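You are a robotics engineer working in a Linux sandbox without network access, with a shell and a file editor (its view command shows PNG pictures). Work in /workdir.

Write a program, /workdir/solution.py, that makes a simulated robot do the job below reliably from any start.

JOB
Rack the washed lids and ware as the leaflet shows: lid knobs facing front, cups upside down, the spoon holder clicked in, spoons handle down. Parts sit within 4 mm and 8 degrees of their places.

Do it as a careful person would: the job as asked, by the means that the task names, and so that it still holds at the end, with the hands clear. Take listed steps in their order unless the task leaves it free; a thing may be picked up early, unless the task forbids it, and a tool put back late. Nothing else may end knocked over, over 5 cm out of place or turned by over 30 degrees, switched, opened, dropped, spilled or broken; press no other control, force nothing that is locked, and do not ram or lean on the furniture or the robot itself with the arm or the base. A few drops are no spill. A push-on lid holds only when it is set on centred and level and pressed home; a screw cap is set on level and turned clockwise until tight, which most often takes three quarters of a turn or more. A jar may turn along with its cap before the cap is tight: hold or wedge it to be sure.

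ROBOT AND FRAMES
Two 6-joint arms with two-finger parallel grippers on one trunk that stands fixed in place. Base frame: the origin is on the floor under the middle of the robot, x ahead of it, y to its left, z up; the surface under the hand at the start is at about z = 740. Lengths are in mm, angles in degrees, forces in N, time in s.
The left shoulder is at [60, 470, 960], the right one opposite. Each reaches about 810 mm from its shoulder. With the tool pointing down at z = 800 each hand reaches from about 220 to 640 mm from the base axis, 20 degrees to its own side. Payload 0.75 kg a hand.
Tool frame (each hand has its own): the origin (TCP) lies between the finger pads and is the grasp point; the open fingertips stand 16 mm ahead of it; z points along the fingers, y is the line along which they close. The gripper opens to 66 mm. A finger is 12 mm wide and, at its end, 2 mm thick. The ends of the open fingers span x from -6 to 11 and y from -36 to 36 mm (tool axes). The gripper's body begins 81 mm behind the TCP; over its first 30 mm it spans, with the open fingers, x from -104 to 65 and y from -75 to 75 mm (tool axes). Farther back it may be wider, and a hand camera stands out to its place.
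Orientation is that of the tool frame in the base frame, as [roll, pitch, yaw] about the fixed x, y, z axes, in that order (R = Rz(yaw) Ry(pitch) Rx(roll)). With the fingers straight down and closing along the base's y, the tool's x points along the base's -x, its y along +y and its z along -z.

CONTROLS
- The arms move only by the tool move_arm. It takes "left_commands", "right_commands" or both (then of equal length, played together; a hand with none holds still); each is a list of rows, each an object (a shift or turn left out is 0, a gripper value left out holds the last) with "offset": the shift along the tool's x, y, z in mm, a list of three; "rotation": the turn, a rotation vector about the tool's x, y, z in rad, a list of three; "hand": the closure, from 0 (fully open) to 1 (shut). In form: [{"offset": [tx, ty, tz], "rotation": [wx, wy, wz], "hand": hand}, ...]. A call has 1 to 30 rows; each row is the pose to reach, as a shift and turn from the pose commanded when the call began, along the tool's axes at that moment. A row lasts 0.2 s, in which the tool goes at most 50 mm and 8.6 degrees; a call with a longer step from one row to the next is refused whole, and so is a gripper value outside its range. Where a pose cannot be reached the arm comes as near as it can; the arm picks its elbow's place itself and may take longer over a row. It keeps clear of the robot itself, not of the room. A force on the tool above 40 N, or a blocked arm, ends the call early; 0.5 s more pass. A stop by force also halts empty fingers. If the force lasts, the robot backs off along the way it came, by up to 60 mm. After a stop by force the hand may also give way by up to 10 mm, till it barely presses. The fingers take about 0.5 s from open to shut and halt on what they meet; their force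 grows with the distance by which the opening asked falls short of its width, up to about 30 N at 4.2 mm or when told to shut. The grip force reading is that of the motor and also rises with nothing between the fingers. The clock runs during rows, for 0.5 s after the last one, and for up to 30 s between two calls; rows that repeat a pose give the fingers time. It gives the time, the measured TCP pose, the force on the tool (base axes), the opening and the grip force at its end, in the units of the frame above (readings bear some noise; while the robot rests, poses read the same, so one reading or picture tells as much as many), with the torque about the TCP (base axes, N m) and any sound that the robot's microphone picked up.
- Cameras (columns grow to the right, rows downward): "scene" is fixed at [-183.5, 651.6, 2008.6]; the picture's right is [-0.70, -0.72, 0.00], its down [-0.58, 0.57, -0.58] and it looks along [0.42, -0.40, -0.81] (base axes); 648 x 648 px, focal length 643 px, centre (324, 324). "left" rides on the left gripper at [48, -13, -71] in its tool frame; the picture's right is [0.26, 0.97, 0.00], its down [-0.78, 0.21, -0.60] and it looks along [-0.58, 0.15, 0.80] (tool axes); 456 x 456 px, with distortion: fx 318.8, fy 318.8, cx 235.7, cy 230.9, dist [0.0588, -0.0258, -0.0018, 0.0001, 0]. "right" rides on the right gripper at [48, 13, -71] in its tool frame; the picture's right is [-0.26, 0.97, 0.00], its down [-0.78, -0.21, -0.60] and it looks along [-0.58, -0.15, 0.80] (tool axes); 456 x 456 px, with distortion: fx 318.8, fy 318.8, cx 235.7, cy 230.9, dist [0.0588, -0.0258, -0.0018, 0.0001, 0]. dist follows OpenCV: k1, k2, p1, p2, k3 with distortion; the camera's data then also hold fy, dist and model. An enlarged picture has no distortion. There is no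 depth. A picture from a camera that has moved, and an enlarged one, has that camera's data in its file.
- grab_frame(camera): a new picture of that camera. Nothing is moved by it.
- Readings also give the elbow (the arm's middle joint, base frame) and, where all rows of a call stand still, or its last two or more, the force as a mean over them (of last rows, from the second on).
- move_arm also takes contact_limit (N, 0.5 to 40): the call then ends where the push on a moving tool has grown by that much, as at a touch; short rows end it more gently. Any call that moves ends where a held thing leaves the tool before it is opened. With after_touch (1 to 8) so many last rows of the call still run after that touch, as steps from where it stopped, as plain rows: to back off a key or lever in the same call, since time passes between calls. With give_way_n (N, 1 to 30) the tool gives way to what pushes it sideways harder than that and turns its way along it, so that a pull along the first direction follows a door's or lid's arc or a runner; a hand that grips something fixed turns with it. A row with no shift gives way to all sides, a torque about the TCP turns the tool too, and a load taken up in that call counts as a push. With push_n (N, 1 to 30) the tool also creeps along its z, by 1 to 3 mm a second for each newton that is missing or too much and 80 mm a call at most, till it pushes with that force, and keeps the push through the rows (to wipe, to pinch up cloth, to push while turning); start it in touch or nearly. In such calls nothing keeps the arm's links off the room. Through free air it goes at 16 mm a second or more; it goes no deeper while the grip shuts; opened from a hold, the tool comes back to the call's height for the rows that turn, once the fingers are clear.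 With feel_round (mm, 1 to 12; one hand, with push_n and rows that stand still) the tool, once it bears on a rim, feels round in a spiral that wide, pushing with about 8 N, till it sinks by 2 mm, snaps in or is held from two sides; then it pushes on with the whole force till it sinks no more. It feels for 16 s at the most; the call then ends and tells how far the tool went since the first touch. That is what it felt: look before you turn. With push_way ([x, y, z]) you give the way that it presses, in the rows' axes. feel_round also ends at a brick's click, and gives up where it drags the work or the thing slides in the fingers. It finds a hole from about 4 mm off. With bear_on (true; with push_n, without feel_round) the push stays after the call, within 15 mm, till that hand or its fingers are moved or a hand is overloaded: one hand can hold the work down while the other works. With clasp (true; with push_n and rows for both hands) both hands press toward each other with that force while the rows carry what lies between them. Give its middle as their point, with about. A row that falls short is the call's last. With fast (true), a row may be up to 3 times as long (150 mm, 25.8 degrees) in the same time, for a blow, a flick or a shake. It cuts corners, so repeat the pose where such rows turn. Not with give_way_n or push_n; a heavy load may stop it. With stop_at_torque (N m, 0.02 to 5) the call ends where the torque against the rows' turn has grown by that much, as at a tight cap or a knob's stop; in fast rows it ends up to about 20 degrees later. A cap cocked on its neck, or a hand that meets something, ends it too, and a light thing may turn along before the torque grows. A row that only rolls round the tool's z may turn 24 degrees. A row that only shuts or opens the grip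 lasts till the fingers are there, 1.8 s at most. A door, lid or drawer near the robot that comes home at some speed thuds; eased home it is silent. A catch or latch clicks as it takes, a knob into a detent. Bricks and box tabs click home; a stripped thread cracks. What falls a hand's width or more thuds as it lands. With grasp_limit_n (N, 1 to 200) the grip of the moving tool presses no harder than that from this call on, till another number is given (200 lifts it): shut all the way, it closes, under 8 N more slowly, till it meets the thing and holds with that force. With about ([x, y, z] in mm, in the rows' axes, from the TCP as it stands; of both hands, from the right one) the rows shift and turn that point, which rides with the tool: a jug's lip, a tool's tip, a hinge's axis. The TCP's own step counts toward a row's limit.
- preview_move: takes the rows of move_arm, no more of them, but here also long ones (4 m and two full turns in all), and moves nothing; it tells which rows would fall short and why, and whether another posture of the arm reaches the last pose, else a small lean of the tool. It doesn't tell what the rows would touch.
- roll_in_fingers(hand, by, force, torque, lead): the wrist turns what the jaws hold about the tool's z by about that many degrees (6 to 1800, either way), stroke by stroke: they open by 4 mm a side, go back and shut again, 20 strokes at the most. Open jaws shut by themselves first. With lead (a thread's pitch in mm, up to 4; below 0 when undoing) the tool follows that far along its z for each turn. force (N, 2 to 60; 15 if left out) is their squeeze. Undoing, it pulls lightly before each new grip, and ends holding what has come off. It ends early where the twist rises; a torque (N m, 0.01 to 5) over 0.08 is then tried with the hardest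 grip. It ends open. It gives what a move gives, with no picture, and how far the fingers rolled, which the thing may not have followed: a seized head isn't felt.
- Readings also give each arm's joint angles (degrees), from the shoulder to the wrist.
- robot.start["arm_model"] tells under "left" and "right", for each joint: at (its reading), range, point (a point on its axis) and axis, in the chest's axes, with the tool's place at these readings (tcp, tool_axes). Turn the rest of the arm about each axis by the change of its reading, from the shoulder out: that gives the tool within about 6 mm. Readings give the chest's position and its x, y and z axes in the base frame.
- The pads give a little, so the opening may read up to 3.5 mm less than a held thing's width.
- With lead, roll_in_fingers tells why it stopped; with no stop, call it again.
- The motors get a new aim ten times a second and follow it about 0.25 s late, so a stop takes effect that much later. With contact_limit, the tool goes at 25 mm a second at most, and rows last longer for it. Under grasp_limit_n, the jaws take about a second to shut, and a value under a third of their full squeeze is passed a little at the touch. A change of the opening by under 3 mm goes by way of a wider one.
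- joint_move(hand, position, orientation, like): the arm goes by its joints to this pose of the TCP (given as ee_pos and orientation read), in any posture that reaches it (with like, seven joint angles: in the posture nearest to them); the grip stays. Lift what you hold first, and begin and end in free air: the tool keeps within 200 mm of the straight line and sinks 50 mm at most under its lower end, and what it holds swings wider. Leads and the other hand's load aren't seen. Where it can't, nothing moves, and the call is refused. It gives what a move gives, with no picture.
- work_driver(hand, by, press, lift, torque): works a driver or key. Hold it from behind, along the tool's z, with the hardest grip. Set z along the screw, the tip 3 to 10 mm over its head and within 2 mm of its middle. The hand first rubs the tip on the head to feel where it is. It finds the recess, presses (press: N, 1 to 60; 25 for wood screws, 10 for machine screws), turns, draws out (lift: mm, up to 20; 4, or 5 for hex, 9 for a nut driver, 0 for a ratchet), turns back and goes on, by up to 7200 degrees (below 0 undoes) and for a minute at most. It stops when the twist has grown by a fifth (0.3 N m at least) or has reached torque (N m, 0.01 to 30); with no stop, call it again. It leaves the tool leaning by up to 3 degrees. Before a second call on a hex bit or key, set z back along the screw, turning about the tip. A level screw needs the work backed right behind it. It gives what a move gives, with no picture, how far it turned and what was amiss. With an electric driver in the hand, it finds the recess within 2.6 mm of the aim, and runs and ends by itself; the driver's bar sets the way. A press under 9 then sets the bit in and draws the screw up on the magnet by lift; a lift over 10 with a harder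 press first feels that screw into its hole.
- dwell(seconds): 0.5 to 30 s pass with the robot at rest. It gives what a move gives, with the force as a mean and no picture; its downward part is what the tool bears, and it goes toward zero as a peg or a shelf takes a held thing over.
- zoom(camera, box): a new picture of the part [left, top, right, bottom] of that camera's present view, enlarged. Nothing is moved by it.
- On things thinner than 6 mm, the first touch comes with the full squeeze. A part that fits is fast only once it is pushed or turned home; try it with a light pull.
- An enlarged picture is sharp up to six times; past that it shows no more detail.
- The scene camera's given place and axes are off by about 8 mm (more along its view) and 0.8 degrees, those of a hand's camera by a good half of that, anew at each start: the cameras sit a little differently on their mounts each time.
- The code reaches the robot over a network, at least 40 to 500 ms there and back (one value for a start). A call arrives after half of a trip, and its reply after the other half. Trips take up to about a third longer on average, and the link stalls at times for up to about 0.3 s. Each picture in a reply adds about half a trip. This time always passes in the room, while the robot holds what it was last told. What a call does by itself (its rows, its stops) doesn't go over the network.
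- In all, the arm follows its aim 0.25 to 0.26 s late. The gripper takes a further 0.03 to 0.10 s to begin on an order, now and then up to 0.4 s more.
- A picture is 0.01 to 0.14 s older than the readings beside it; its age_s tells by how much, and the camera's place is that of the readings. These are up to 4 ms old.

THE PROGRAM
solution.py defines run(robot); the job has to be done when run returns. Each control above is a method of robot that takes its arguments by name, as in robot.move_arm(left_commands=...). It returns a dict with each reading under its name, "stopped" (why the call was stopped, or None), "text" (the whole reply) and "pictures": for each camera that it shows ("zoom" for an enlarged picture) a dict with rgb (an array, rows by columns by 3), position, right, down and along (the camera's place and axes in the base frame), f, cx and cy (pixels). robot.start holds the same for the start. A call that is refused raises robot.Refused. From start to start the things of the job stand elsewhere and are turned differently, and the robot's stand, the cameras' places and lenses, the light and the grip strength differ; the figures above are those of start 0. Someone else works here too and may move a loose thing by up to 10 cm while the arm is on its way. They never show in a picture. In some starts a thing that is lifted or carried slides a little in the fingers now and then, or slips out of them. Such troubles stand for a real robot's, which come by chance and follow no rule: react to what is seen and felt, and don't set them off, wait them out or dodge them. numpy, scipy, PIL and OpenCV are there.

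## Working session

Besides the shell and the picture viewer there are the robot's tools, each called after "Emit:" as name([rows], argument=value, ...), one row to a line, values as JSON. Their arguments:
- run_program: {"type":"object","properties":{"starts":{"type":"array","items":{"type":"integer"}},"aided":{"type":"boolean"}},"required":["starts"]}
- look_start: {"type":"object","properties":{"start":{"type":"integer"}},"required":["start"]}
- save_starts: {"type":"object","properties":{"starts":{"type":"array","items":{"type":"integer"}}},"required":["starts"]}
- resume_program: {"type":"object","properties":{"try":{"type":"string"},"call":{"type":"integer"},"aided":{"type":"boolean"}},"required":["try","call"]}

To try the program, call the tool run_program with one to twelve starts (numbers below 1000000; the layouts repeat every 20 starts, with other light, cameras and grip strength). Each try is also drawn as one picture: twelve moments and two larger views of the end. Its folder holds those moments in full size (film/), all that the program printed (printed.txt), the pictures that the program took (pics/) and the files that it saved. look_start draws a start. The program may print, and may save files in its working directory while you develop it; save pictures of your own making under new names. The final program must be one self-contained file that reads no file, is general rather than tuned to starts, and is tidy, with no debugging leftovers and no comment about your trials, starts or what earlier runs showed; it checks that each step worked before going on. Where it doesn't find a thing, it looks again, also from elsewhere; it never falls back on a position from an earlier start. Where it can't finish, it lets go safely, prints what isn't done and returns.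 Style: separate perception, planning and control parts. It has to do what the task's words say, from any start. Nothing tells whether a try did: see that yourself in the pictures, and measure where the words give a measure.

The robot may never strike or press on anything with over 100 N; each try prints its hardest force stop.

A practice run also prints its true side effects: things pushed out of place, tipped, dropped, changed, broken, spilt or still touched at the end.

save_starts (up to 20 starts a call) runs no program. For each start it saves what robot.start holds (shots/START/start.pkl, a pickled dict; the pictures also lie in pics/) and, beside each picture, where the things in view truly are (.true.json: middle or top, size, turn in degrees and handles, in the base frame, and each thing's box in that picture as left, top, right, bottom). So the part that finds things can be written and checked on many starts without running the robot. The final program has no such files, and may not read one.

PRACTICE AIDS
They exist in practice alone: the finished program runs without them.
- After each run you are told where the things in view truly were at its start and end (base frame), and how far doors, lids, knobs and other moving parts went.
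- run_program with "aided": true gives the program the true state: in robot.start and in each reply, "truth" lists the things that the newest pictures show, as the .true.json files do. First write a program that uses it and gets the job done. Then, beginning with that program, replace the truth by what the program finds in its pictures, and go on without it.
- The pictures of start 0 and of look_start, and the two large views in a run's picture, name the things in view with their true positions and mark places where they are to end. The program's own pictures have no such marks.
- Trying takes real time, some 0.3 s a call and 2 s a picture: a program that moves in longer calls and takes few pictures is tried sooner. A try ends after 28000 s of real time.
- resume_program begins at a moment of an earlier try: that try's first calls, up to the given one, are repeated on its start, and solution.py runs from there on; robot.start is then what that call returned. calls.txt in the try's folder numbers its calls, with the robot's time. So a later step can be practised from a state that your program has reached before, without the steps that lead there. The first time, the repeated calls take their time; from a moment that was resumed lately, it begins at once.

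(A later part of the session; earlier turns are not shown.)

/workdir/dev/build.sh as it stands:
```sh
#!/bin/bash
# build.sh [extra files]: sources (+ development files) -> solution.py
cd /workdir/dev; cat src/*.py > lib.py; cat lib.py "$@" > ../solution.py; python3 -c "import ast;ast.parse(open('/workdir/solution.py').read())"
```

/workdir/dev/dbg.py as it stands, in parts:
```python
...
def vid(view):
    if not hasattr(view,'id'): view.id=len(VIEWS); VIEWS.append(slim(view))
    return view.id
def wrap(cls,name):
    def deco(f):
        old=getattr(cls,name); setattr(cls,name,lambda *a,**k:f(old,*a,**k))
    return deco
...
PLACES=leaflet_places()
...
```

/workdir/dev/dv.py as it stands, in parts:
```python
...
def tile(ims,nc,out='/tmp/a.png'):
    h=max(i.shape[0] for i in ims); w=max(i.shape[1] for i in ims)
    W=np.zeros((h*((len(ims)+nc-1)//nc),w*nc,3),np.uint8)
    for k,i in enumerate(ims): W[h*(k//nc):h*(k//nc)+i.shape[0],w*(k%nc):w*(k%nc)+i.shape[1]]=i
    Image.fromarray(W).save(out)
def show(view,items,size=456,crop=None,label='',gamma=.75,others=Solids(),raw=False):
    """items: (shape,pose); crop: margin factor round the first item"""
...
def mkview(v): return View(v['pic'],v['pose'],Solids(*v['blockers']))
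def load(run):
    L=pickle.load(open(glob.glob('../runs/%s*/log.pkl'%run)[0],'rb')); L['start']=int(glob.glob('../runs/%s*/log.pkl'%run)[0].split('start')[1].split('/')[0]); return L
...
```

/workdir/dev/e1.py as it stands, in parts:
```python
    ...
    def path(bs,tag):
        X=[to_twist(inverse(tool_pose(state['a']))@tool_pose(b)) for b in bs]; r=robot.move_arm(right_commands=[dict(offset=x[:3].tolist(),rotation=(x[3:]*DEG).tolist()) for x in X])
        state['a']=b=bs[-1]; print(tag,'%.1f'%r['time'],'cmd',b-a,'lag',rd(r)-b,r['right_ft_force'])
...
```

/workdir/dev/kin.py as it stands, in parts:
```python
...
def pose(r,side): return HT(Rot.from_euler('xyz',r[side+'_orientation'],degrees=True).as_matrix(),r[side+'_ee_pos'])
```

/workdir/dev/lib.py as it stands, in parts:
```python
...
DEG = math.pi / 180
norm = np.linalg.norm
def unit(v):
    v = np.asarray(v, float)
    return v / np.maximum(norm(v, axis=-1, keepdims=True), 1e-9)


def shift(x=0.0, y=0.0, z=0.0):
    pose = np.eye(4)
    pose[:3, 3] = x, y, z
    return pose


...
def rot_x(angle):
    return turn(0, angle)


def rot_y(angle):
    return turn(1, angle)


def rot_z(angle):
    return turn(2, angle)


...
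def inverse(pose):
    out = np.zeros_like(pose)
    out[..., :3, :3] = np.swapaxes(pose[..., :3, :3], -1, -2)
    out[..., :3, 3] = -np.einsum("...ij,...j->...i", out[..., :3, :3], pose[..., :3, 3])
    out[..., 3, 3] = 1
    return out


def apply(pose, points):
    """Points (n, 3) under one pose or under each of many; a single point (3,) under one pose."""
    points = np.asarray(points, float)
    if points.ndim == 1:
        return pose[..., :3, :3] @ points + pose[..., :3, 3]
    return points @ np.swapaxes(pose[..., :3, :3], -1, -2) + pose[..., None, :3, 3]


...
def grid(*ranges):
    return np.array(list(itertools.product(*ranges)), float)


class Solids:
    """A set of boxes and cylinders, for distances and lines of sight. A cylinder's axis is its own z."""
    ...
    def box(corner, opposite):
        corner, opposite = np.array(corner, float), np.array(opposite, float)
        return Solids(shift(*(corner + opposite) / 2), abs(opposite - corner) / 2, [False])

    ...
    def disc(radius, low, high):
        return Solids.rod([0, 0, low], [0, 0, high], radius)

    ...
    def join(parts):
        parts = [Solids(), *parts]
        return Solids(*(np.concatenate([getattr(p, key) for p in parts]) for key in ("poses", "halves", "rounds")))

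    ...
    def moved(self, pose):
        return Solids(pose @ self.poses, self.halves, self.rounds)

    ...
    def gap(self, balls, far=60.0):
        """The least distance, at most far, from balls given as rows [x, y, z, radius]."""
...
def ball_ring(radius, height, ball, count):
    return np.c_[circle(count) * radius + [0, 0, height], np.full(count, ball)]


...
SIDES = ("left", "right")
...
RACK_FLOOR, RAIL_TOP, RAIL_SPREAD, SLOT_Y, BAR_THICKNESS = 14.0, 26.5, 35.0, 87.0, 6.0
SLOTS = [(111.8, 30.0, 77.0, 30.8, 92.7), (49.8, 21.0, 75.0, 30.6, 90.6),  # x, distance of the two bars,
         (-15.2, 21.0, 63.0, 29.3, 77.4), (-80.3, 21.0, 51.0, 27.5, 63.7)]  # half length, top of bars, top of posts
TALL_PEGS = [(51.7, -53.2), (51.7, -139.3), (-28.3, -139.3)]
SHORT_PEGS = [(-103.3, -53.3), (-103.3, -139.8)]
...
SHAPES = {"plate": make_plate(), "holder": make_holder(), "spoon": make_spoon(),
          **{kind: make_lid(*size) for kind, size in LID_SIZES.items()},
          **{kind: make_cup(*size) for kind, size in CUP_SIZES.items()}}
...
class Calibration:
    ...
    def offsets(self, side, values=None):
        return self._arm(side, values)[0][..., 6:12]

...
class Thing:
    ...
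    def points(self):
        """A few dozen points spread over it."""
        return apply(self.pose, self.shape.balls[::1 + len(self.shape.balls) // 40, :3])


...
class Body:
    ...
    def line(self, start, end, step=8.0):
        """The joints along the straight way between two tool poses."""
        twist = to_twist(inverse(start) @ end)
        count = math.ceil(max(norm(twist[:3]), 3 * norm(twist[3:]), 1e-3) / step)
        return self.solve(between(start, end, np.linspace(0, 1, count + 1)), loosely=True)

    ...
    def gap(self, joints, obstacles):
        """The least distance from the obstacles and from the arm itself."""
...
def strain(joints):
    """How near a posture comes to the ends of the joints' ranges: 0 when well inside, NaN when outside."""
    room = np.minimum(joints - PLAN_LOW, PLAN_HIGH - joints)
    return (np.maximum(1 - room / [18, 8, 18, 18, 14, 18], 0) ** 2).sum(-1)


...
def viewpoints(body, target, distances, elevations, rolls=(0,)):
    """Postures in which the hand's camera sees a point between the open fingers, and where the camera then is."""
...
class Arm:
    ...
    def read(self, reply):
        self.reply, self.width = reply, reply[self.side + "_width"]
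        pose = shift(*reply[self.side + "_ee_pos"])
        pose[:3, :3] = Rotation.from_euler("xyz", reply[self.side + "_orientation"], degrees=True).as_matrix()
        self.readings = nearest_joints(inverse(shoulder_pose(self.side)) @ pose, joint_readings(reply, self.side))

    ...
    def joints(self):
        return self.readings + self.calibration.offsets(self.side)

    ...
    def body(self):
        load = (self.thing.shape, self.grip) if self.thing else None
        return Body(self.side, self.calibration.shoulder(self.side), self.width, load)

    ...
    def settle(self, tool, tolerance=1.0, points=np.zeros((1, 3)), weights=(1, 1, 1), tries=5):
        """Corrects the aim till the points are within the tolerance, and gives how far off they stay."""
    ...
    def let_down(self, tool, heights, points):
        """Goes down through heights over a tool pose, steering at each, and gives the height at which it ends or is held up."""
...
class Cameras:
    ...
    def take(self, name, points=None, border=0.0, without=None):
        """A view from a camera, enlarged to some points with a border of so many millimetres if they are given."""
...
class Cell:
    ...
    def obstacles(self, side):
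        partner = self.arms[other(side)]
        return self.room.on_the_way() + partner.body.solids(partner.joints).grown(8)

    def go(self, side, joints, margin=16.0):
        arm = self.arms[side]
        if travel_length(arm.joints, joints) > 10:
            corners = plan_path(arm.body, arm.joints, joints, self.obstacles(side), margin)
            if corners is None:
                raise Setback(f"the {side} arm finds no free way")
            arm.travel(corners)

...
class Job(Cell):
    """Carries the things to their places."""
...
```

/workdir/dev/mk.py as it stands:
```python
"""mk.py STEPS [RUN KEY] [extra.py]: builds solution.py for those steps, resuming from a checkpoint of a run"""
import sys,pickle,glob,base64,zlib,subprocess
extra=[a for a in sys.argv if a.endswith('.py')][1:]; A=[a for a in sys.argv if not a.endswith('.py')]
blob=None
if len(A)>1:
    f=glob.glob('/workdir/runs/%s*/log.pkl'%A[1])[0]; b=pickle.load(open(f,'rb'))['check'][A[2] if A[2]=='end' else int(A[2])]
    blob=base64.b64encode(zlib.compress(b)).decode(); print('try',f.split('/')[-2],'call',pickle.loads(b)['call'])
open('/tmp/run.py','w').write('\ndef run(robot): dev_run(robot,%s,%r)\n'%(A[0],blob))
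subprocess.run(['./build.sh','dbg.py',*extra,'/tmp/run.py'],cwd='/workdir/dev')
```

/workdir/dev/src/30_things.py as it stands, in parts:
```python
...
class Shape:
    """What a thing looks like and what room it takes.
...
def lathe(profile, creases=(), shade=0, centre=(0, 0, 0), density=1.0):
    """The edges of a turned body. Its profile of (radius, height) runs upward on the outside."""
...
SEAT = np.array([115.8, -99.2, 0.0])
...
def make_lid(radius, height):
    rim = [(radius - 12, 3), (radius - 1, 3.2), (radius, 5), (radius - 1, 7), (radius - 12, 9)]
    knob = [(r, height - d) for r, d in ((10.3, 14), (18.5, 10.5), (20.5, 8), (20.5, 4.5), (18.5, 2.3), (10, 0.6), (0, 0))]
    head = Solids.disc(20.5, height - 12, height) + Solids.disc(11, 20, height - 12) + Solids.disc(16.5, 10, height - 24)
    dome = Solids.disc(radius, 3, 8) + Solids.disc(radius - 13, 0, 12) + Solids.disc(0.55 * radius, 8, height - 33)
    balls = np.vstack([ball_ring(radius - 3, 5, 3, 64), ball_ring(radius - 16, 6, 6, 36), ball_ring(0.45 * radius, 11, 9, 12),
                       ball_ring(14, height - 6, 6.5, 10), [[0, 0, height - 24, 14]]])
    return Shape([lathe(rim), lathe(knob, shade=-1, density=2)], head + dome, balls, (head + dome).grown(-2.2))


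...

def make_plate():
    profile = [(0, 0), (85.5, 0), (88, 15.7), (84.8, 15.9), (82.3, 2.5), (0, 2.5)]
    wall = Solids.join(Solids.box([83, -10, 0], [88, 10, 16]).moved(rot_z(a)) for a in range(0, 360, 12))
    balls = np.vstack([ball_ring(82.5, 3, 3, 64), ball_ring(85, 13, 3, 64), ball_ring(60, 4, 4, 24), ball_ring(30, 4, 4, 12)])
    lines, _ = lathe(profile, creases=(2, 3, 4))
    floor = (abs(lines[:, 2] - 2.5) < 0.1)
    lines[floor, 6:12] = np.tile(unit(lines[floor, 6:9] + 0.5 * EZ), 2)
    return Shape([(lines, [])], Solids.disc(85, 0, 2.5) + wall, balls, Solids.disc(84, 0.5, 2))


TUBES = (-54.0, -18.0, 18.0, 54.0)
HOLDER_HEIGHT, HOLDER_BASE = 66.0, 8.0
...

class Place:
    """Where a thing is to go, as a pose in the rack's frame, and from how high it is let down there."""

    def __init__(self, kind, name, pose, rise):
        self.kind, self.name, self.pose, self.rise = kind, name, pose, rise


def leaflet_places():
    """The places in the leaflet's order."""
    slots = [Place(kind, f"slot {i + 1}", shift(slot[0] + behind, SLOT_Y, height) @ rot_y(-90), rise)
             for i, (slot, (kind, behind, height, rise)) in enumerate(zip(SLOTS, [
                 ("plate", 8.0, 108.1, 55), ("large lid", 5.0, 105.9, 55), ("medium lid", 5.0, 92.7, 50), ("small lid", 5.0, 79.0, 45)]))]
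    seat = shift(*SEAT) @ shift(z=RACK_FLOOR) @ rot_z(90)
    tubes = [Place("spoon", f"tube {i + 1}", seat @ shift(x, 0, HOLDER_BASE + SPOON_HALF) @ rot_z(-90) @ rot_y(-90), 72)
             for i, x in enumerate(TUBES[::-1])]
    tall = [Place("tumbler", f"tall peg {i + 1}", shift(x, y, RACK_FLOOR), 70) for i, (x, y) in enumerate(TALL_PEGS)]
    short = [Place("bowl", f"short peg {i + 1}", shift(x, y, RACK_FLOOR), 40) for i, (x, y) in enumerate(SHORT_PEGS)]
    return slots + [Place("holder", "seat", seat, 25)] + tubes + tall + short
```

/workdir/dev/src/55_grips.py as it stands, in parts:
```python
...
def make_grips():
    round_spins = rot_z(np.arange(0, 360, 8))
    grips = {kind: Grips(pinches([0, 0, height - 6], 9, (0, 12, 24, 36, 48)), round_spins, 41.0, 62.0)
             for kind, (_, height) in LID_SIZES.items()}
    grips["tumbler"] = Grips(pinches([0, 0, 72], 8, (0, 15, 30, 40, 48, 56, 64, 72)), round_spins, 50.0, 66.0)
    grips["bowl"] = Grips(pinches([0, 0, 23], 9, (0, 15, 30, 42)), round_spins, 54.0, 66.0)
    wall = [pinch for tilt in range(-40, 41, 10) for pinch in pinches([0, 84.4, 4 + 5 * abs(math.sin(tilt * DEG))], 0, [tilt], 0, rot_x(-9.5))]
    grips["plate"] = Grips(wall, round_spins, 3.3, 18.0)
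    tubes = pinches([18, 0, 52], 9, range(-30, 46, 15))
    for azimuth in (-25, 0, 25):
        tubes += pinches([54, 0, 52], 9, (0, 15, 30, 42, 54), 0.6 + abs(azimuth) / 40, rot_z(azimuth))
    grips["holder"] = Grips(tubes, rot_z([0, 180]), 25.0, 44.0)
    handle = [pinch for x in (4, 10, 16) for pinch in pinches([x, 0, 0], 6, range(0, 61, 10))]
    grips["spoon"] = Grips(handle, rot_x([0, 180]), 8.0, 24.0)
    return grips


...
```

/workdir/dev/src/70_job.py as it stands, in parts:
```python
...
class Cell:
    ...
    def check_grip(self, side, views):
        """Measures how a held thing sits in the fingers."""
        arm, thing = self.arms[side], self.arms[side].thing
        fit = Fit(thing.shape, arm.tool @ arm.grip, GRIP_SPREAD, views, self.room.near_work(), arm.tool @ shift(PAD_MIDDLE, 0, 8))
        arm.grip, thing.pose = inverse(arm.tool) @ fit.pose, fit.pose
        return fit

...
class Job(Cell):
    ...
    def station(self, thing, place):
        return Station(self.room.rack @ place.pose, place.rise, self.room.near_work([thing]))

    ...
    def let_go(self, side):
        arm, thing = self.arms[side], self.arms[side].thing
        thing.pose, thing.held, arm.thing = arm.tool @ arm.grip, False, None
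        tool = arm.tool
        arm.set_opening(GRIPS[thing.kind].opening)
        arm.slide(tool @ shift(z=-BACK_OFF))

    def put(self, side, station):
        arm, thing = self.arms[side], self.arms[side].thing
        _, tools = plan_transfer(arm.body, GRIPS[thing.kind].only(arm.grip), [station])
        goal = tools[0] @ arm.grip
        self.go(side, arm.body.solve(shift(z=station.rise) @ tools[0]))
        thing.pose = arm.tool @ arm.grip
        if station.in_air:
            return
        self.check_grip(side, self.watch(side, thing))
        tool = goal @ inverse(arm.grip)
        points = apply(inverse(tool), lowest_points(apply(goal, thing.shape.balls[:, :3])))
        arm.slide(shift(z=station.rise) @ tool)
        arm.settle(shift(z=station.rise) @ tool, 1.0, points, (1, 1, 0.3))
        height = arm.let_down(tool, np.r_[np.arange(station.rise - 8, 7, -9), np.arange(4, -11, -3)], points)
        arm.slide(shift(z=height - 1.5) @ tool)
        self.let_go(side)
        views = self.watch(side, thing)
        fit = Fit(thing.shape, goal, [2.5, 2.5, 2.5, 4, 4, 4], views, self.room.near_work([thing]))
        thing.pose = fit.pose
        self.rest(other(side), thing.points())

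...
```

View /tmp/a.png

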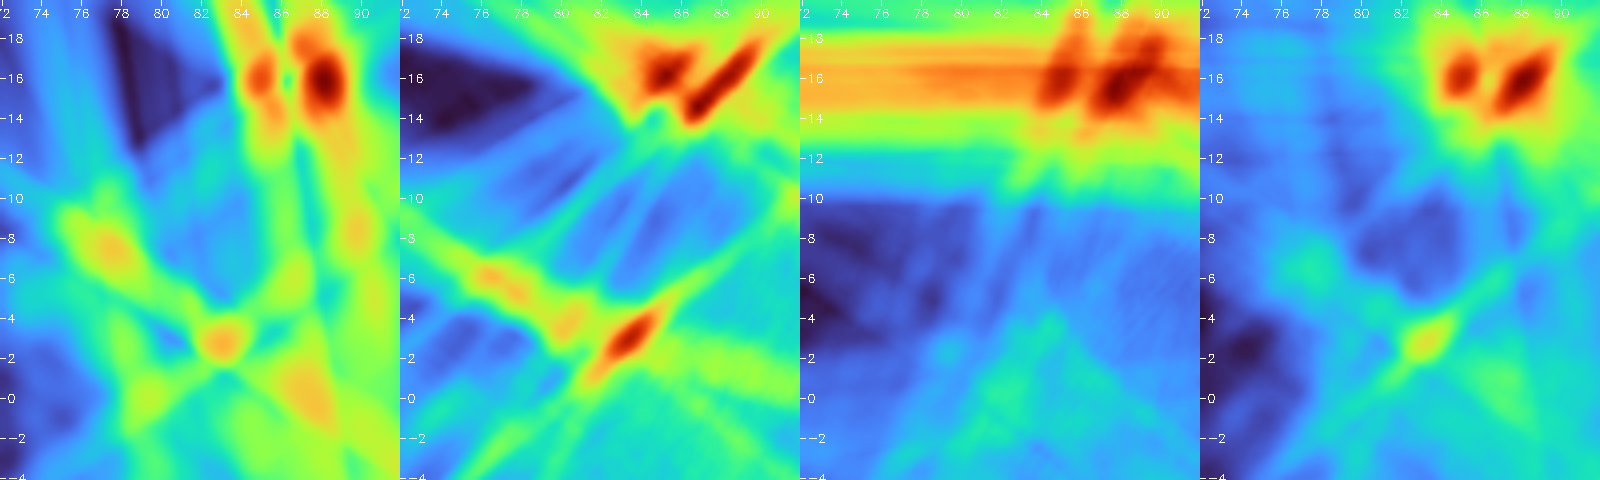

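```bash
cd /workdir; ls runs/002_start1/pics runs/003_start0/pics | grep png | tr '\n' ' ' | cut -c1-1500; ls runs/002_start1 runs/003_start0 *.png 2>/dev/null | tr '\n' ' '
```

```text
000_left.png 000_right.png 000_scene.png 000_left.png 000_right.png 000_scene.png 003_scene.png 004_zoom.png 005_zoom.png 006_zoom.png 007_zoom.png 009_right.png 011_zoom.png 012_zoom.png 013_zoom.png 014_zoom.png 015_zoom.png 016_zoom.png 017_zoom.png 018_zoom.png 019_zoom.png 
runs/002_start1: pics  runs/003_start0: calls.txt film film.png pics printed.txt solution.py 
```

```bash
cd /workdir; python3 - <<'EOF'
from PIL import Image
import numpy as np
fs=['011','012','013','014','015','016','017','018','019']
W=Image.new('RGB',(900,900))
for i,f in enumerate(fs): W.paste(Image.open('runs/003_start0/pics/%s_zoom.png'%f).resize((300,300)),(300*(i%3),300*(i//3)))
W.save('/tmp/a.png')
EOF
```

```text
(no output)
```

View /tmp/a.png

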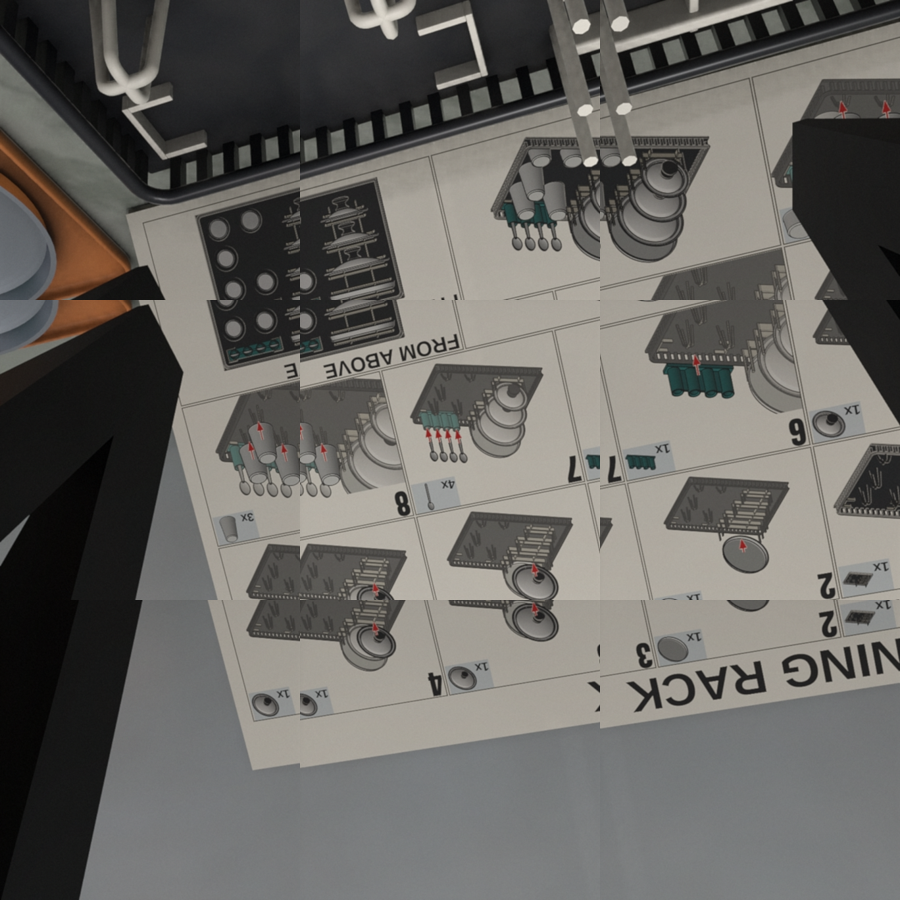

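```bash
cd /workdir/dev; python3 - <<'EOF'
p='/workdir/dev/src/30_things.py'; s=open(p).read()
a=s.index("def make_plate"); b=s.index("TUBES = (")
s=s[:a]+'''def make_plate():
    profile = [(0, 0), (79.5, 0), (83, 2.7), (88, 15.9), (85, 16), (80.2, 3), (0, 3)]
    wall = Solids.join(Solids.box([82, -10, 0], [88, 10, 16]).moved(rot_z(a)) for a in range(0, 360, 12))
    balls = np.vstack([ball_ring(80, 3, 3, 64), ball_ring(85, 13, 3, 64), ball_ring(60, 4, 4, 24), ball_ring(30, 4, 4, 12)])
    lines, _ = lathe(profile, creases=(3, 4), density=1.5)
    return Shape([(lines, [])], Solids.disc(83, 0, 3) + wall, balls, Solids.disc(81, 0.5, 3) + Solids.disc(83, 3, 6))


'''+s[b:]
open(p,'w').write(s)
p='/workdir/dev/src/55_grips.py'; s=open(p).read()
s=s.replace("[0, 84.4, 4 + 5 * abs(math.sin(tilt * DEG))], 0, [tilt], 0, rot_x(-9.5))","[0, 82.3, 5 + 5 * abs(math.sin(tilt * DEG))], 0, [tilt], 0, rot_x(-20.5))").replace("3.3, 18.0","3.0, 16.0")
open(p,'w').write(s)
EOF
cat > x1.py <<'EOF'

_fill=Job.fill
def fill(self,place):
    if place.kind=='plate':
        for y in (-135,-175):
            pts=apply(self.room.rack,grid([205,225],[y-22,y+22],[25,85]))
            arm=self.arms['right']; P,E=viewpoints(arm.body,pts.mean(0),[230,280],[25,35],[-20,0,20]); ob=self.obstacles('right')
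            c=strain(P)+3*norm(unit(E-pts.mean(0))-[-.9,0,.42],axis=1)
            i=next(i for i in np.argsort(c) if arm.body.gap(P[i],ob)>20); self.go('right',P[i]); print(vid(self.cameras.take('right',pts,15)))
    _fill(self,place)
Job.fill=fill
EOF
python3 mk.py "[0,1]" 011 0 x1.py
```

```text
try 011_start3 call 78
```

Emit:
resume_program(try="011_start3", call=78)

```text
start 3: the program ran to its end; ended at 418 s after 92 calls; force stops 0; side effects: none; picture: runs/012_start3/film.png
truly, at the start (base frame, mm): draining rack middle [520.0, -50.0, 786.0], turned -90.0 degrees; side plate middle [636.0, -369.0, 752.0], turned -90.0 degrees; large pot lid middle [638.0, 267.0, 771.0], turned -90.0 degrees; medium pot lid middle [450.0, 257.0, 770.0], turned -90.0 degrees; small pot lid middle [440.0, 425.0, 769.0], turned -90.0 degrees; tea tumbler middle [685.0, 405.0, 786.0], turned -90.0 degrees; tea tumbler middle [573.0, 531.0, 782.0], turned 102.0 degrees; tea tumbler middle [545.0, 395.0, 786.0], turned -90.0 degrees; chutney bowl middle [423.0, -568.0, 761.0], turned -176.0 degrees; chutney bowl middle [672.0, -652.0, 757.0], turned -111.0 degrees; dessert spoon middle [400.0, -356.0, 754.0], turned -90.0 degrees; dessert spoon middle [443.0, -356.0, 754.0], turned -90.0 degrees; dessert spoon middle [486.0, -356.0, 754.0], turned -90.0 degrees; dessert spoon middle [529.0, -356.0, 754.0], turned -90.0 degrees; spoon holder middle [640.0, -535.0, 777.0], turned 0.0 degrees; red tray middle [550.0, 335.0, 745.0], turned -90.0 degrees
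truly, at the end (base frame, mm): draining rack middle [520.0, -50.0, 786.0], turned -90.0 degrees; side plate middle [637.0, 38.0, 846.0], turned 88.0 degrees; large pot lid middle [540.0, 38.0, 840.0], turned 95.0 degrees; medium pot lid middle [450.0, 257.0, 770.0], turned -90.0 degrees; small pot lid middle [440.0, 425.0, 769.0], turned -90.0 degrees; tea tumbler middle [685.0, 405.0, 786.0], turned -90.0 degrees; tea tumbler middle [573.0, 531.0, 782.0], turned 102.0 degrees; tea tumbler middle [545.0, 395.0, 786.0], turned -90.0 degrees; chutney bowl middle [423.0, -568.0, 761.0], turned -176.0 degrees; chutney bowl middle [672.0, -652.0, 757.0], turned -111.0 degrees; dessert spoon middle [400.0, -356.0, 754.0], turned -90.0 degrees; dessert spoon middle [443.0, -356.0, 754.0], turned -90.0 degrees; dessert spoon middle [486.0, -356.0, 754.0], turned -90.0 degrees; dessert spoon middle [529.0, -356.0, 754.0], turned -90.0 degrees; spoon holder middle [640.0, -535.0, 777.0], turned 0.0 degrees; leaflet middle [795.0, -50.0, 873.0], turned -90.0 degrees
STEP 0 plate call 78
0
1
  fit#0 plate [2, 3] sup 0.98 [ 96 100] seen 1.3 tw [ 0.6  0.2 -0.4  0.   0.4 -0. ]
  fit#1 plate [2, 3, 4] sup 0.96 [ 96 100  92] seen 1.6 tw [ 0.   0.   0.1 -0.1  0.  -0. ]
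  settle [-0.6  0.9  0.9] -> [ 1.3 -0.1  0.8] 5 calls
  shut: width 3.4 force 30.9 az -49 el 69 [ 25.  53.  64. -24.  58.  -4.]
  fit#2 plate [5, 6] sup 0.96 [94 96] seen 0.6 tw [ 1.   0.6 -0.4  0.2  0.6  2.9]
  fit#3 plate [7, 8, 9] sup 0.84 [13 90 84] seen 2.0 tw [-0.5  0.9  0.3  0.9 -0.3  0.1]
  settle [-1.9 -2.3 -6.7] -> [ 0.2 -0.3 -2.2] 1 calls
  down 47:(-0.8 -0.5 -2.7|3) 38:(-2.0 2.3 0.9|4) 29:(0.8 -0.4 -1.1|5) 20:(0.9 -0.4 -0.6|5) 11:(1.7 -1.7 -0.5|5) 4:(-0.0 -0.8 -1.6|6) 1:(1.1 -0.3 -1.3|5) -2:(0.9 0.2 1.1|4) -5:(1.3 0.3 3.8|6) -8:(2.0 0.0 6.3|8)
  fit#4 plate [10, 11] sup 0.88 [93 86] seen 1.1 tw [ 3.3  1.7 -5.   2.1 -5.9 -0. ]
STEP 1 large lid call 125
  fit#5 large lid [12, 13] sup 0.89 [88 88] seen 1.7 tw [ 1.2 -0.5 -0.7 -0.   0.1  0. ]
  fit#6 large lid [12, 13, 14] sup 0.87 [91 75 98] seen 2.4 tw [-1.4  1.1  1.2  0.1 -0.2 -0. ]
  settle [-0.3  0.2 -0.3] -> [-0.3  0.2 -0.3] 0 calls
  shut: width 40.3 force 30.5 az 13 el 78 [-21.  59.  44.   7.  67. 145.]
  fit#7 large lid [15, 16] sup 0.90 [89 90] seen 1.0 tw [ 0.7 -0.   0.5 -0.4 -0.3 -0.1]
  fit#8 large lid [17, 18, 19] sup 0.91 [84 95 89] seen 1.6 tw [-0.   0.1  1.1  2.2  4.9 -0.5]
  settle [-0.9  2.5 -3.8] -> [ 0.8 -0.9  1.6] 5 calls
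  down 47:(0.7 0.3 -0.1|5) 38:(0.4 1.0 0.1|4) 29:(0.5 -1.0 0.2|4) 20:(-0.2 -0.5 0.3|4) 11:(-0.7 -0.3 -0.8|6) 4:(0.0 -0.4 0.8|5) 1:(-0.1 -0.3 0.6|6) -2:(0.4 -0.4 1.7|7) -5:(2.0 -0.5 4.6|6)
  fit#9 large lid [20, 21, 22] sup 0.86 [95 86 79] seen 2.4 tw [ 0.6  0.9  8.2 -4.7  8.4 -0.1]
END call 170
cpu 10
```

```bash
cd /workdir/dev; python3 - <<'EOF'
from dv import *
L=load('012'); ims=[show(mkview(L['views'][i]),[],size=900,gamma=.6) for i in (0,)]
v=mkview(L['views'][0]); print(v.rgb.shape,v.focal)
a=ims[0]; ims=[]
for i in (8,9):
    f=L['fits'][i]
    for v in f['views']: ims.append(show(mkview(L['views'][v]),[(SHAPES[f['kind']],f['pose'])],size=450,crop=1.2,others=Solids(*f['others'])))
tile(ims[1:3]+ims[4:6],2,'/tmp/b.png'); tile([a,np.array(Image.open('/tmp/b.png'))],2)
EOF
```

```text
(456, 456, 3) 1026.5
```

View /tmp/a.png

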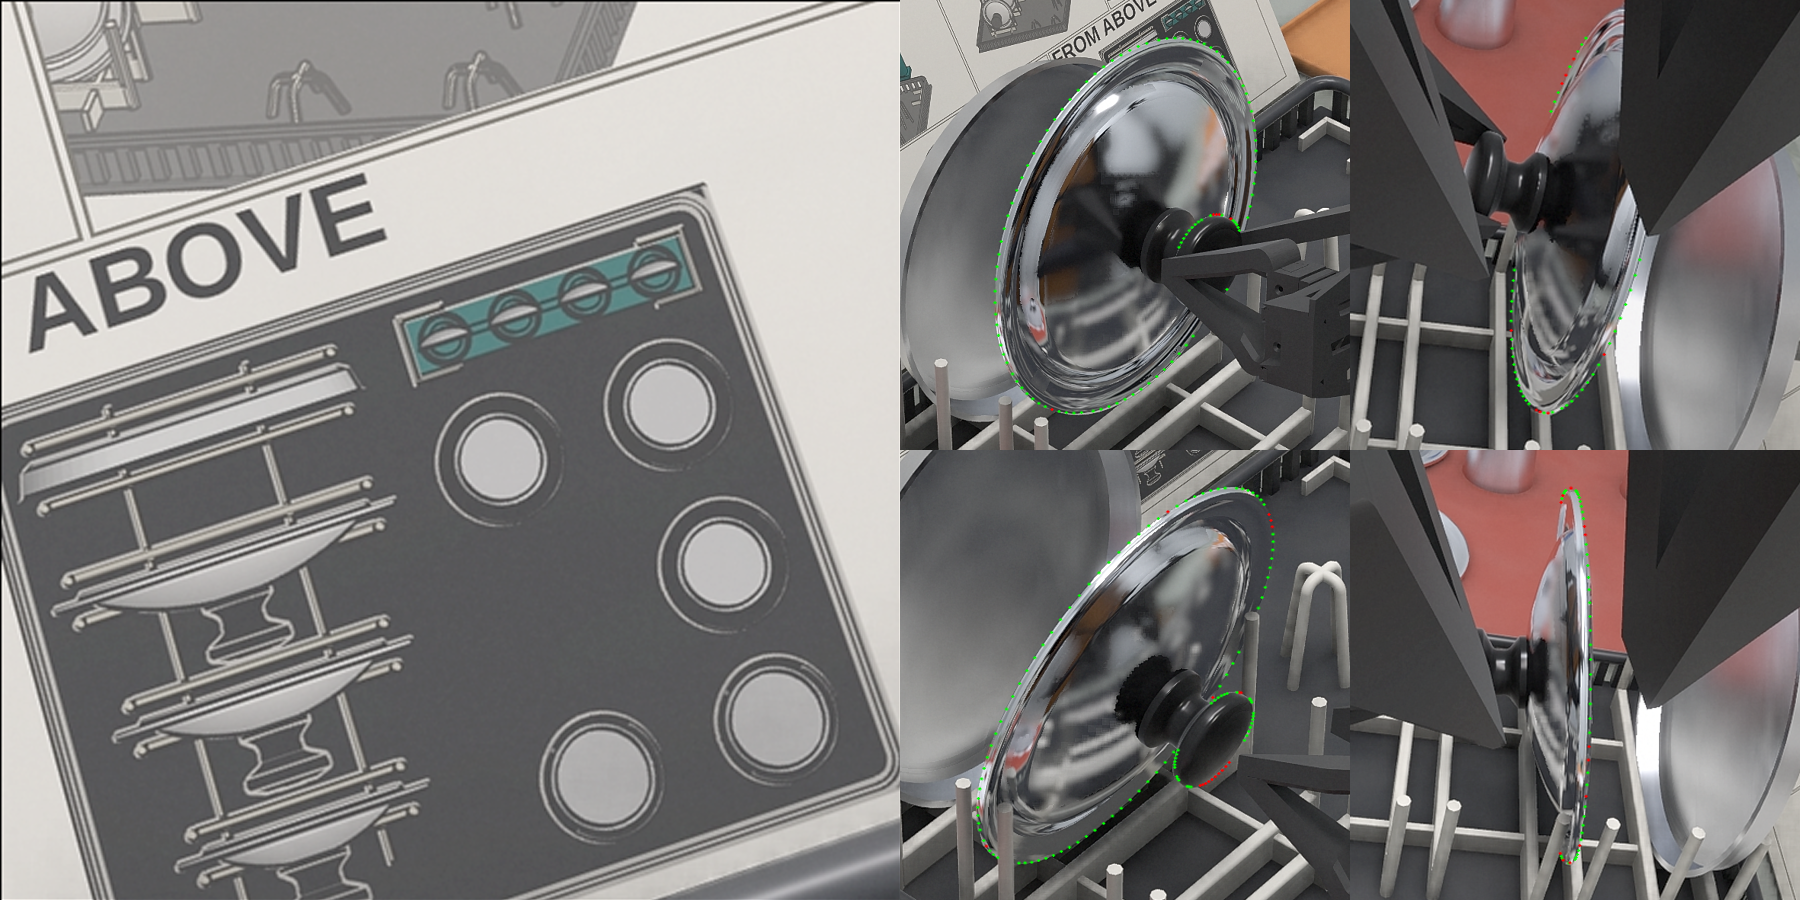

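```bash
cd /workdir/dev; python3 - <<'EOF'
from dv import *
L=load('012'); im=show(mkview(L['views'][0]),[],size=900,gamma=.6)
px=np.array([(27,452),(331,351),(42,511),(348,410),(68,581),(366,483),(79,624),(379,525),(127,709),(383,622),(139,752),(396,666),(190,836),(399,766),(202,881),(411,810)],float)
W=np.array([(x+a*sp/2,SLOT_Y+b*h) for x,sp,h,_,_ in SLOTS for a in(1,-1) for b in(1,-1)])
px=np.vstack([px,[(501,459),(668,404),(722,565),(603,777),(774,719)]]); W=np.vstack([W,TALL_PEGS,SHORT_PEGS])
H,_=cv2.findHomography(W,px); r=cv2.perspectiveTransform(px[None],np.linalg.inv(H))[0]-W; print(r.round(1).T)
k=5.5; A=np.array([[0,-1/k,140],[-1/k,0,180],[0,0,1]])
out=cv2.warpPerspective(im,H@A,(int(190*k),int(255*k)),flags=cv2.WARP_INVERSE_MAP|cv2.INTER_CUBIC).copy()
for x,sp,h,_,_ in SLOTS:
    y=int((140-x)*k)
    for c in (0,20,990,1020): cv2.line(out,(c,y),(c+14,y),(255,0,0))
for x in range(-110,140,5):
    y=int((140-x)*k); cv2.line(out,(505,y),(515,y),(255,255,0))
    if x%10==0: cv2.putText(out,str(x),(518,y+4),0,.4,(255,255,0))
Image.fromarray(out).save('/tmp/a.png')
EOF
```

```text
[[-1.1  0.4 -0.5  0.3  0.2  0.5  0.2  0.5 -0.6  0.4 -0.2  0.1  0.2  0.2  0.3  0.5 -0.   0.1 -0.6 -0.6 -0.5]
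 [ 0.2 -0.3  0.6  0.1 -0.6  0.  -0.3 -0.1  0.5 -0.5  0.4 -0.4 -0.1 -0.3  0.1  0.2 -0.3  0.3  0.3 -0.7  0.7]]
```

View /tmp/a.png

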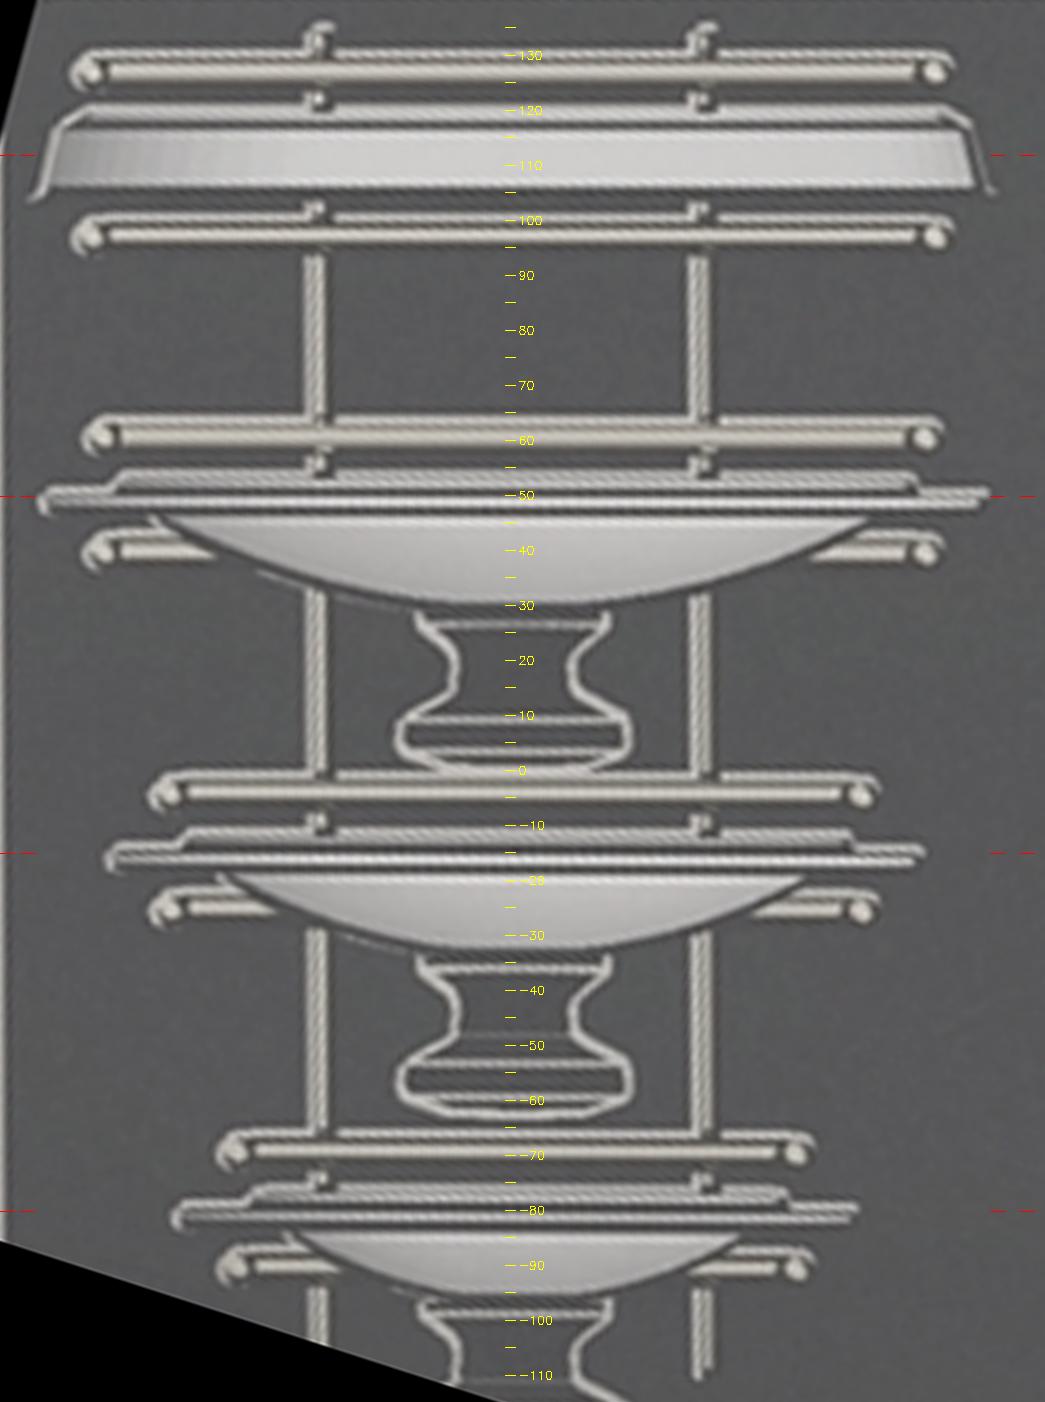

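```bash
cd /workdir/dev; python3 - <<'EOF'
p='/workdir/dev/src/30_things.py'; s=open(p).read()
s=s.replace("rim = [(radius - 12, 3), (radius - 1, 3.2), (radius, 5), (radius - 1, 7), (radius - 12, 9)]","rim = [(radius - 12, 3), (radius - 1, 3.2), (radius, 5), (radius - 1, 6.8), (radius - 12, 7)]")
s=s.replace("((10.3, 14), (18.5, 10.5), (20.5, 8), (20.5, 4.5), (18.5, 2.3), (10, 0.6), (0, 0))","((10.3, 16), (20.3, 10), (20.5, 7), (20.3, 4), (14, 0.4), (0, 0))")
s=s.replace('''class Place:
    """Where a thing is to go, as a pose in the rack's frame, and from how high it is let down there."""

    def __init__(self, kind, name, pose, rise):
        self.kind, self.name, self.pose, self.rise = kind, name, pose, rise
''','''class Place:
    """Where a thing is to go, as a pose in the rack's frame, and from how high it is let down there.

    What stands on edge falls against one side of its slot. It is set down nearer to that side, so that it stays upright.
    """

    def __init__(self, kind, name, pose, rise, nearer=0.0):
        self.kind, self.name, self.pose, self.rise, self.aim = kind, name, pose, rise, shift(nearer) @ pose
''')
a=s.index("    slots = [Place("); b=s.index("    seat = shift(*SEAT)")
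s=s[:a]+'''    on_edge = [("plate", 8.0, 107.0, 55, 2.2), ("large lid", 3.5, 105.0, 55, -2.2), ("medium lid", 3.5, 92.0, 50, -2.2),
               ("small lid", 3.5, 78.0, 45, -2.2)]
    slots = [Place(kind, f"slot {i + 1}", shift(SLOTS[i][0] + behind, SLOT_Y, height) @ rot_y(-90), rise, nearer)
             for i, (kind, behind, height, rise, nearer) in enumerate(on_edge)]
'''+s[b:]
open(p,'w').write(s)
p='/workdir/dev/src/70_job.py'; s=open(p).read()
s=s.replace("self.room.rack @ place.pose, place.rise","self.room.rack @ place.aim, place.rise")
a=s.index("        height = arm.let_down("); b=s.index("        self.let_go(side)\n        views")
s=s[:a]+'''        arm.let_down(tool, np.linspace(station.rise, 5, math.ceil(station.rise / 10) + 1)[1:], points)
        self.check_grip(side, [self.cameras.take(name, None if name == side else thing.points(), 25, thing) for name in SIDES])
        tool = goal @ inverse(arm.grip)
        arm.settle(shift(z=3) @ tool, 0.8, points, (1, 1, 0.3))
        arm.let_down(tool, [0.5] if thing.kind != "holder" else [0, -3, -6, -9, -12], points)
'''+s[b:]
open(p,'w').write(s)
EOF
cat >> dbg.py <<'EOF'
SERVO=[]
@wrap(Arm,'follow')
def _(old,self,path):
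    j0=self.joints.copy(); old(self,path); SERVO.append(dict(call=CALLS[0],side=self.side,j0=j0,goal=path[-1],j1=self.joints.copy(),aim=self.aim+self.calibration.offsets(self.side),push=self.push.copy(),trim=self.trim.copy(),n=len(path),held=self.thing.kind if self.thing else None))
@wrap(Job,'fill')
def _(old,self,place):
    old(self,place); t=[t for t in self.room.things if t.place is place]
    if t:
        P=inverse(self.room.rack)@t[0].pose; d=P[:3,3]-place.pose[:3,3]; k=0 if place.kind=='spoon' else 2
        print('  RESULT',place.name,'off',d,'axis off',(P[:3,k]-place.pose[:3,k])/DEG,'x axis',P[:3,2-k]/DEG if place.kind in('spoon','holder') else '')
_dump=dump
def dump(**k): _dump(servo=SERVO,**k)
EOF
cat > x2.py <<'EOF'

PLACES[5].pose=PLACES[6].pose
EOF
python3 mk.py "[0,1,2,3,4]" 011 0
```

```text
try 011_start3 call 78
```

Emit:
resume_program(try="011_start3", call=78)

```text
start 3: the program ran to its end; ended at 317 s after 29 calls; force stops 0; side effects: rack plate is still touched; picture: runs/013_start3/film.png
truly, at the start (base frame, mm): draining rack middle [520.0, -50.0, 786.0], turned -90.0 degrees; side plate middle [636.0, -369.0, 752.0], turned -90.0 degrees; large pot lid middle [638.0, 267.0, 771.0], turned -90.0 degrees; medium pot lid middle [450.0, 257.0, 770.0], turned -90.0 degrees; small pot lid middle [440.0, 425.0, 769.0], turned -90.0 degrees; tea tumbler middle [685.0, 405.0, 786.0], turned -90.0 degrees; tea tumbler middle [573.0, 531.0, 782.0], turned 102.0 degrees; tea tumbler middle [545.0, 395.0, 786.0], turned -90.0 degrees; chutney bowl middle [423.0, -568.0, 761.0], turned -176.0 degrees; chutney bowl middle [672.0, -652.0, 757.0], turned -111.0 degrees; dessert spoon middle [400.0, -356.0, 754.0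], turned -90.0 degrees; dessert spoon middle [443.0, -356.0, 754.0], turned -90.0 degrees; dessert spoon middle [486.0, -356.0, 754.0], turned -90.0 degrees; dessert spoon middle [529.0, -356.0, 754.0], turned -90.0 degrees; spoon holder middle [640.0, -535.0, 777.0], turned 0.0 degrees; red tray middle [550.0, 335.0, 745.0], turned -90.0 degrees
truly, at the end (base frame, mm): draining rack middle [520.0, -50.0, 786.0], turned -90.0 degrees; side plate middle [635.0, 39.0, 898.0], turned 90.0 degrees; large pot lid middle [638.0, 267.0, 771.0], turned -90.0 degrees; medium pot lid middle [450.0, 257.0, 770.0], turned -90.0 degrees; small pot lid middle [440.0, 425.0, 769.0], turned -90.0 degrees; tea tumbler middle [685.0, 405.0, 786.0], turned -90.0 degrees; tea tumbler middle [573.0, 531.0, 782.0], turned 102.0 degrees; tea tumbler middle [545.0, 395.0, 786.0], turned -90.0 degrees; chutney bowl middle [423.0, -568.0, 761.0], turned -176.0 degrees; chutney bowl middle [672.0, -652.0, 757.0], turned -111.0 degrees; dessert spoon middle [400.0, -356.0, 754.0], turned -90.0 degrees; dessert spoon middle [443.0, -356.0, 754.0], turned -90.0 degrees; dessert spoon middle [486.0, -356.0, 754.0], turned -90.0 degrees; dessert spoon middle [529.0, -356.0, 754.0], turned -90.0 degrees; spoon holder middle [640.0, -535.0, 777.0], turned 0.0 degrees; leaflet middle [795.0, -50.0, 873.0], turned -90.0 degrees
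STEP 0 plate call 78
  fit#0 plate [0, 1] sup 0.97 [ 95 100] seen 1.5 tw [ 0.5  0.4 -0.5  0.2  0.6 -0. ]
  fit#1 plate [0, 1, 2] sup 0.96 [ 95 100  88] seen 1.8 tw [-0.  0.  0. -0.  0. -0.]
  settle [0.8 0.1 0.7] -> [0.7 0.  0.6] 2 calls
  shut: width 3.1 force 31.4 az -49 el 70 [ 25.  53.  64. -23.  58.  -5.]
  fit#2 plate [3, 4] sup 0.95 [94 95] seen 0.6 tw [ 1.   0.6 -0.4  0.3  1.   3. ]
  fit#3 plate [5, 6, 7] sup 0.84 [33 91 83] seen 2.0 tw [-0.8  1.1 -0.3  0.9 -3.4  0.5]
  settle [ 0.9 -0.2 -0.9] -> [-0.4  0.8  0.1] 3 calls
  down 47:(1.8 1.6 4.5|3)
  fit#4 plate [8, 9] sup 0.83 [81 97] seen 1.1 tw [ 1.5 -0.4 -0.9  0.1 -0.1 -0.7]
l=CALLS[0],side=self.side,j0=j0,goal=path[-1],j1=self.joints.copy(),aim=self.aim+self.calibration.offsets(self.side),push=self.push.copy(),trim=self.trim.copy(),n=len(path),held=self.thing.kind if self.thing else None))
                           ~~~^^^^^^^^^^^
  File "solution.py", line 1337, in follow
    self.play(np.array(aims))
    ~~~~~~~~~^^^^^^^^^^^^^^^^
  File "solution.py", line 1320, in play
    self.read(self.robot.move_arm(**{self.side + "_commands": rows}))
              ~~~~~~~~~~~~~~~~~~~^^^^^^^^^^^^^^^^^^^^^^^^^^^^^^^^^^^
  File "solution.py", line 1749, in call
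    r=getattr(self.robot,name)(**k); CALLS[0]+=1; t=r['text']
           ~~~~~~~~~~~~^^
Refused: row 1 steps farther than a row can; nothing moved

cpu 4
```

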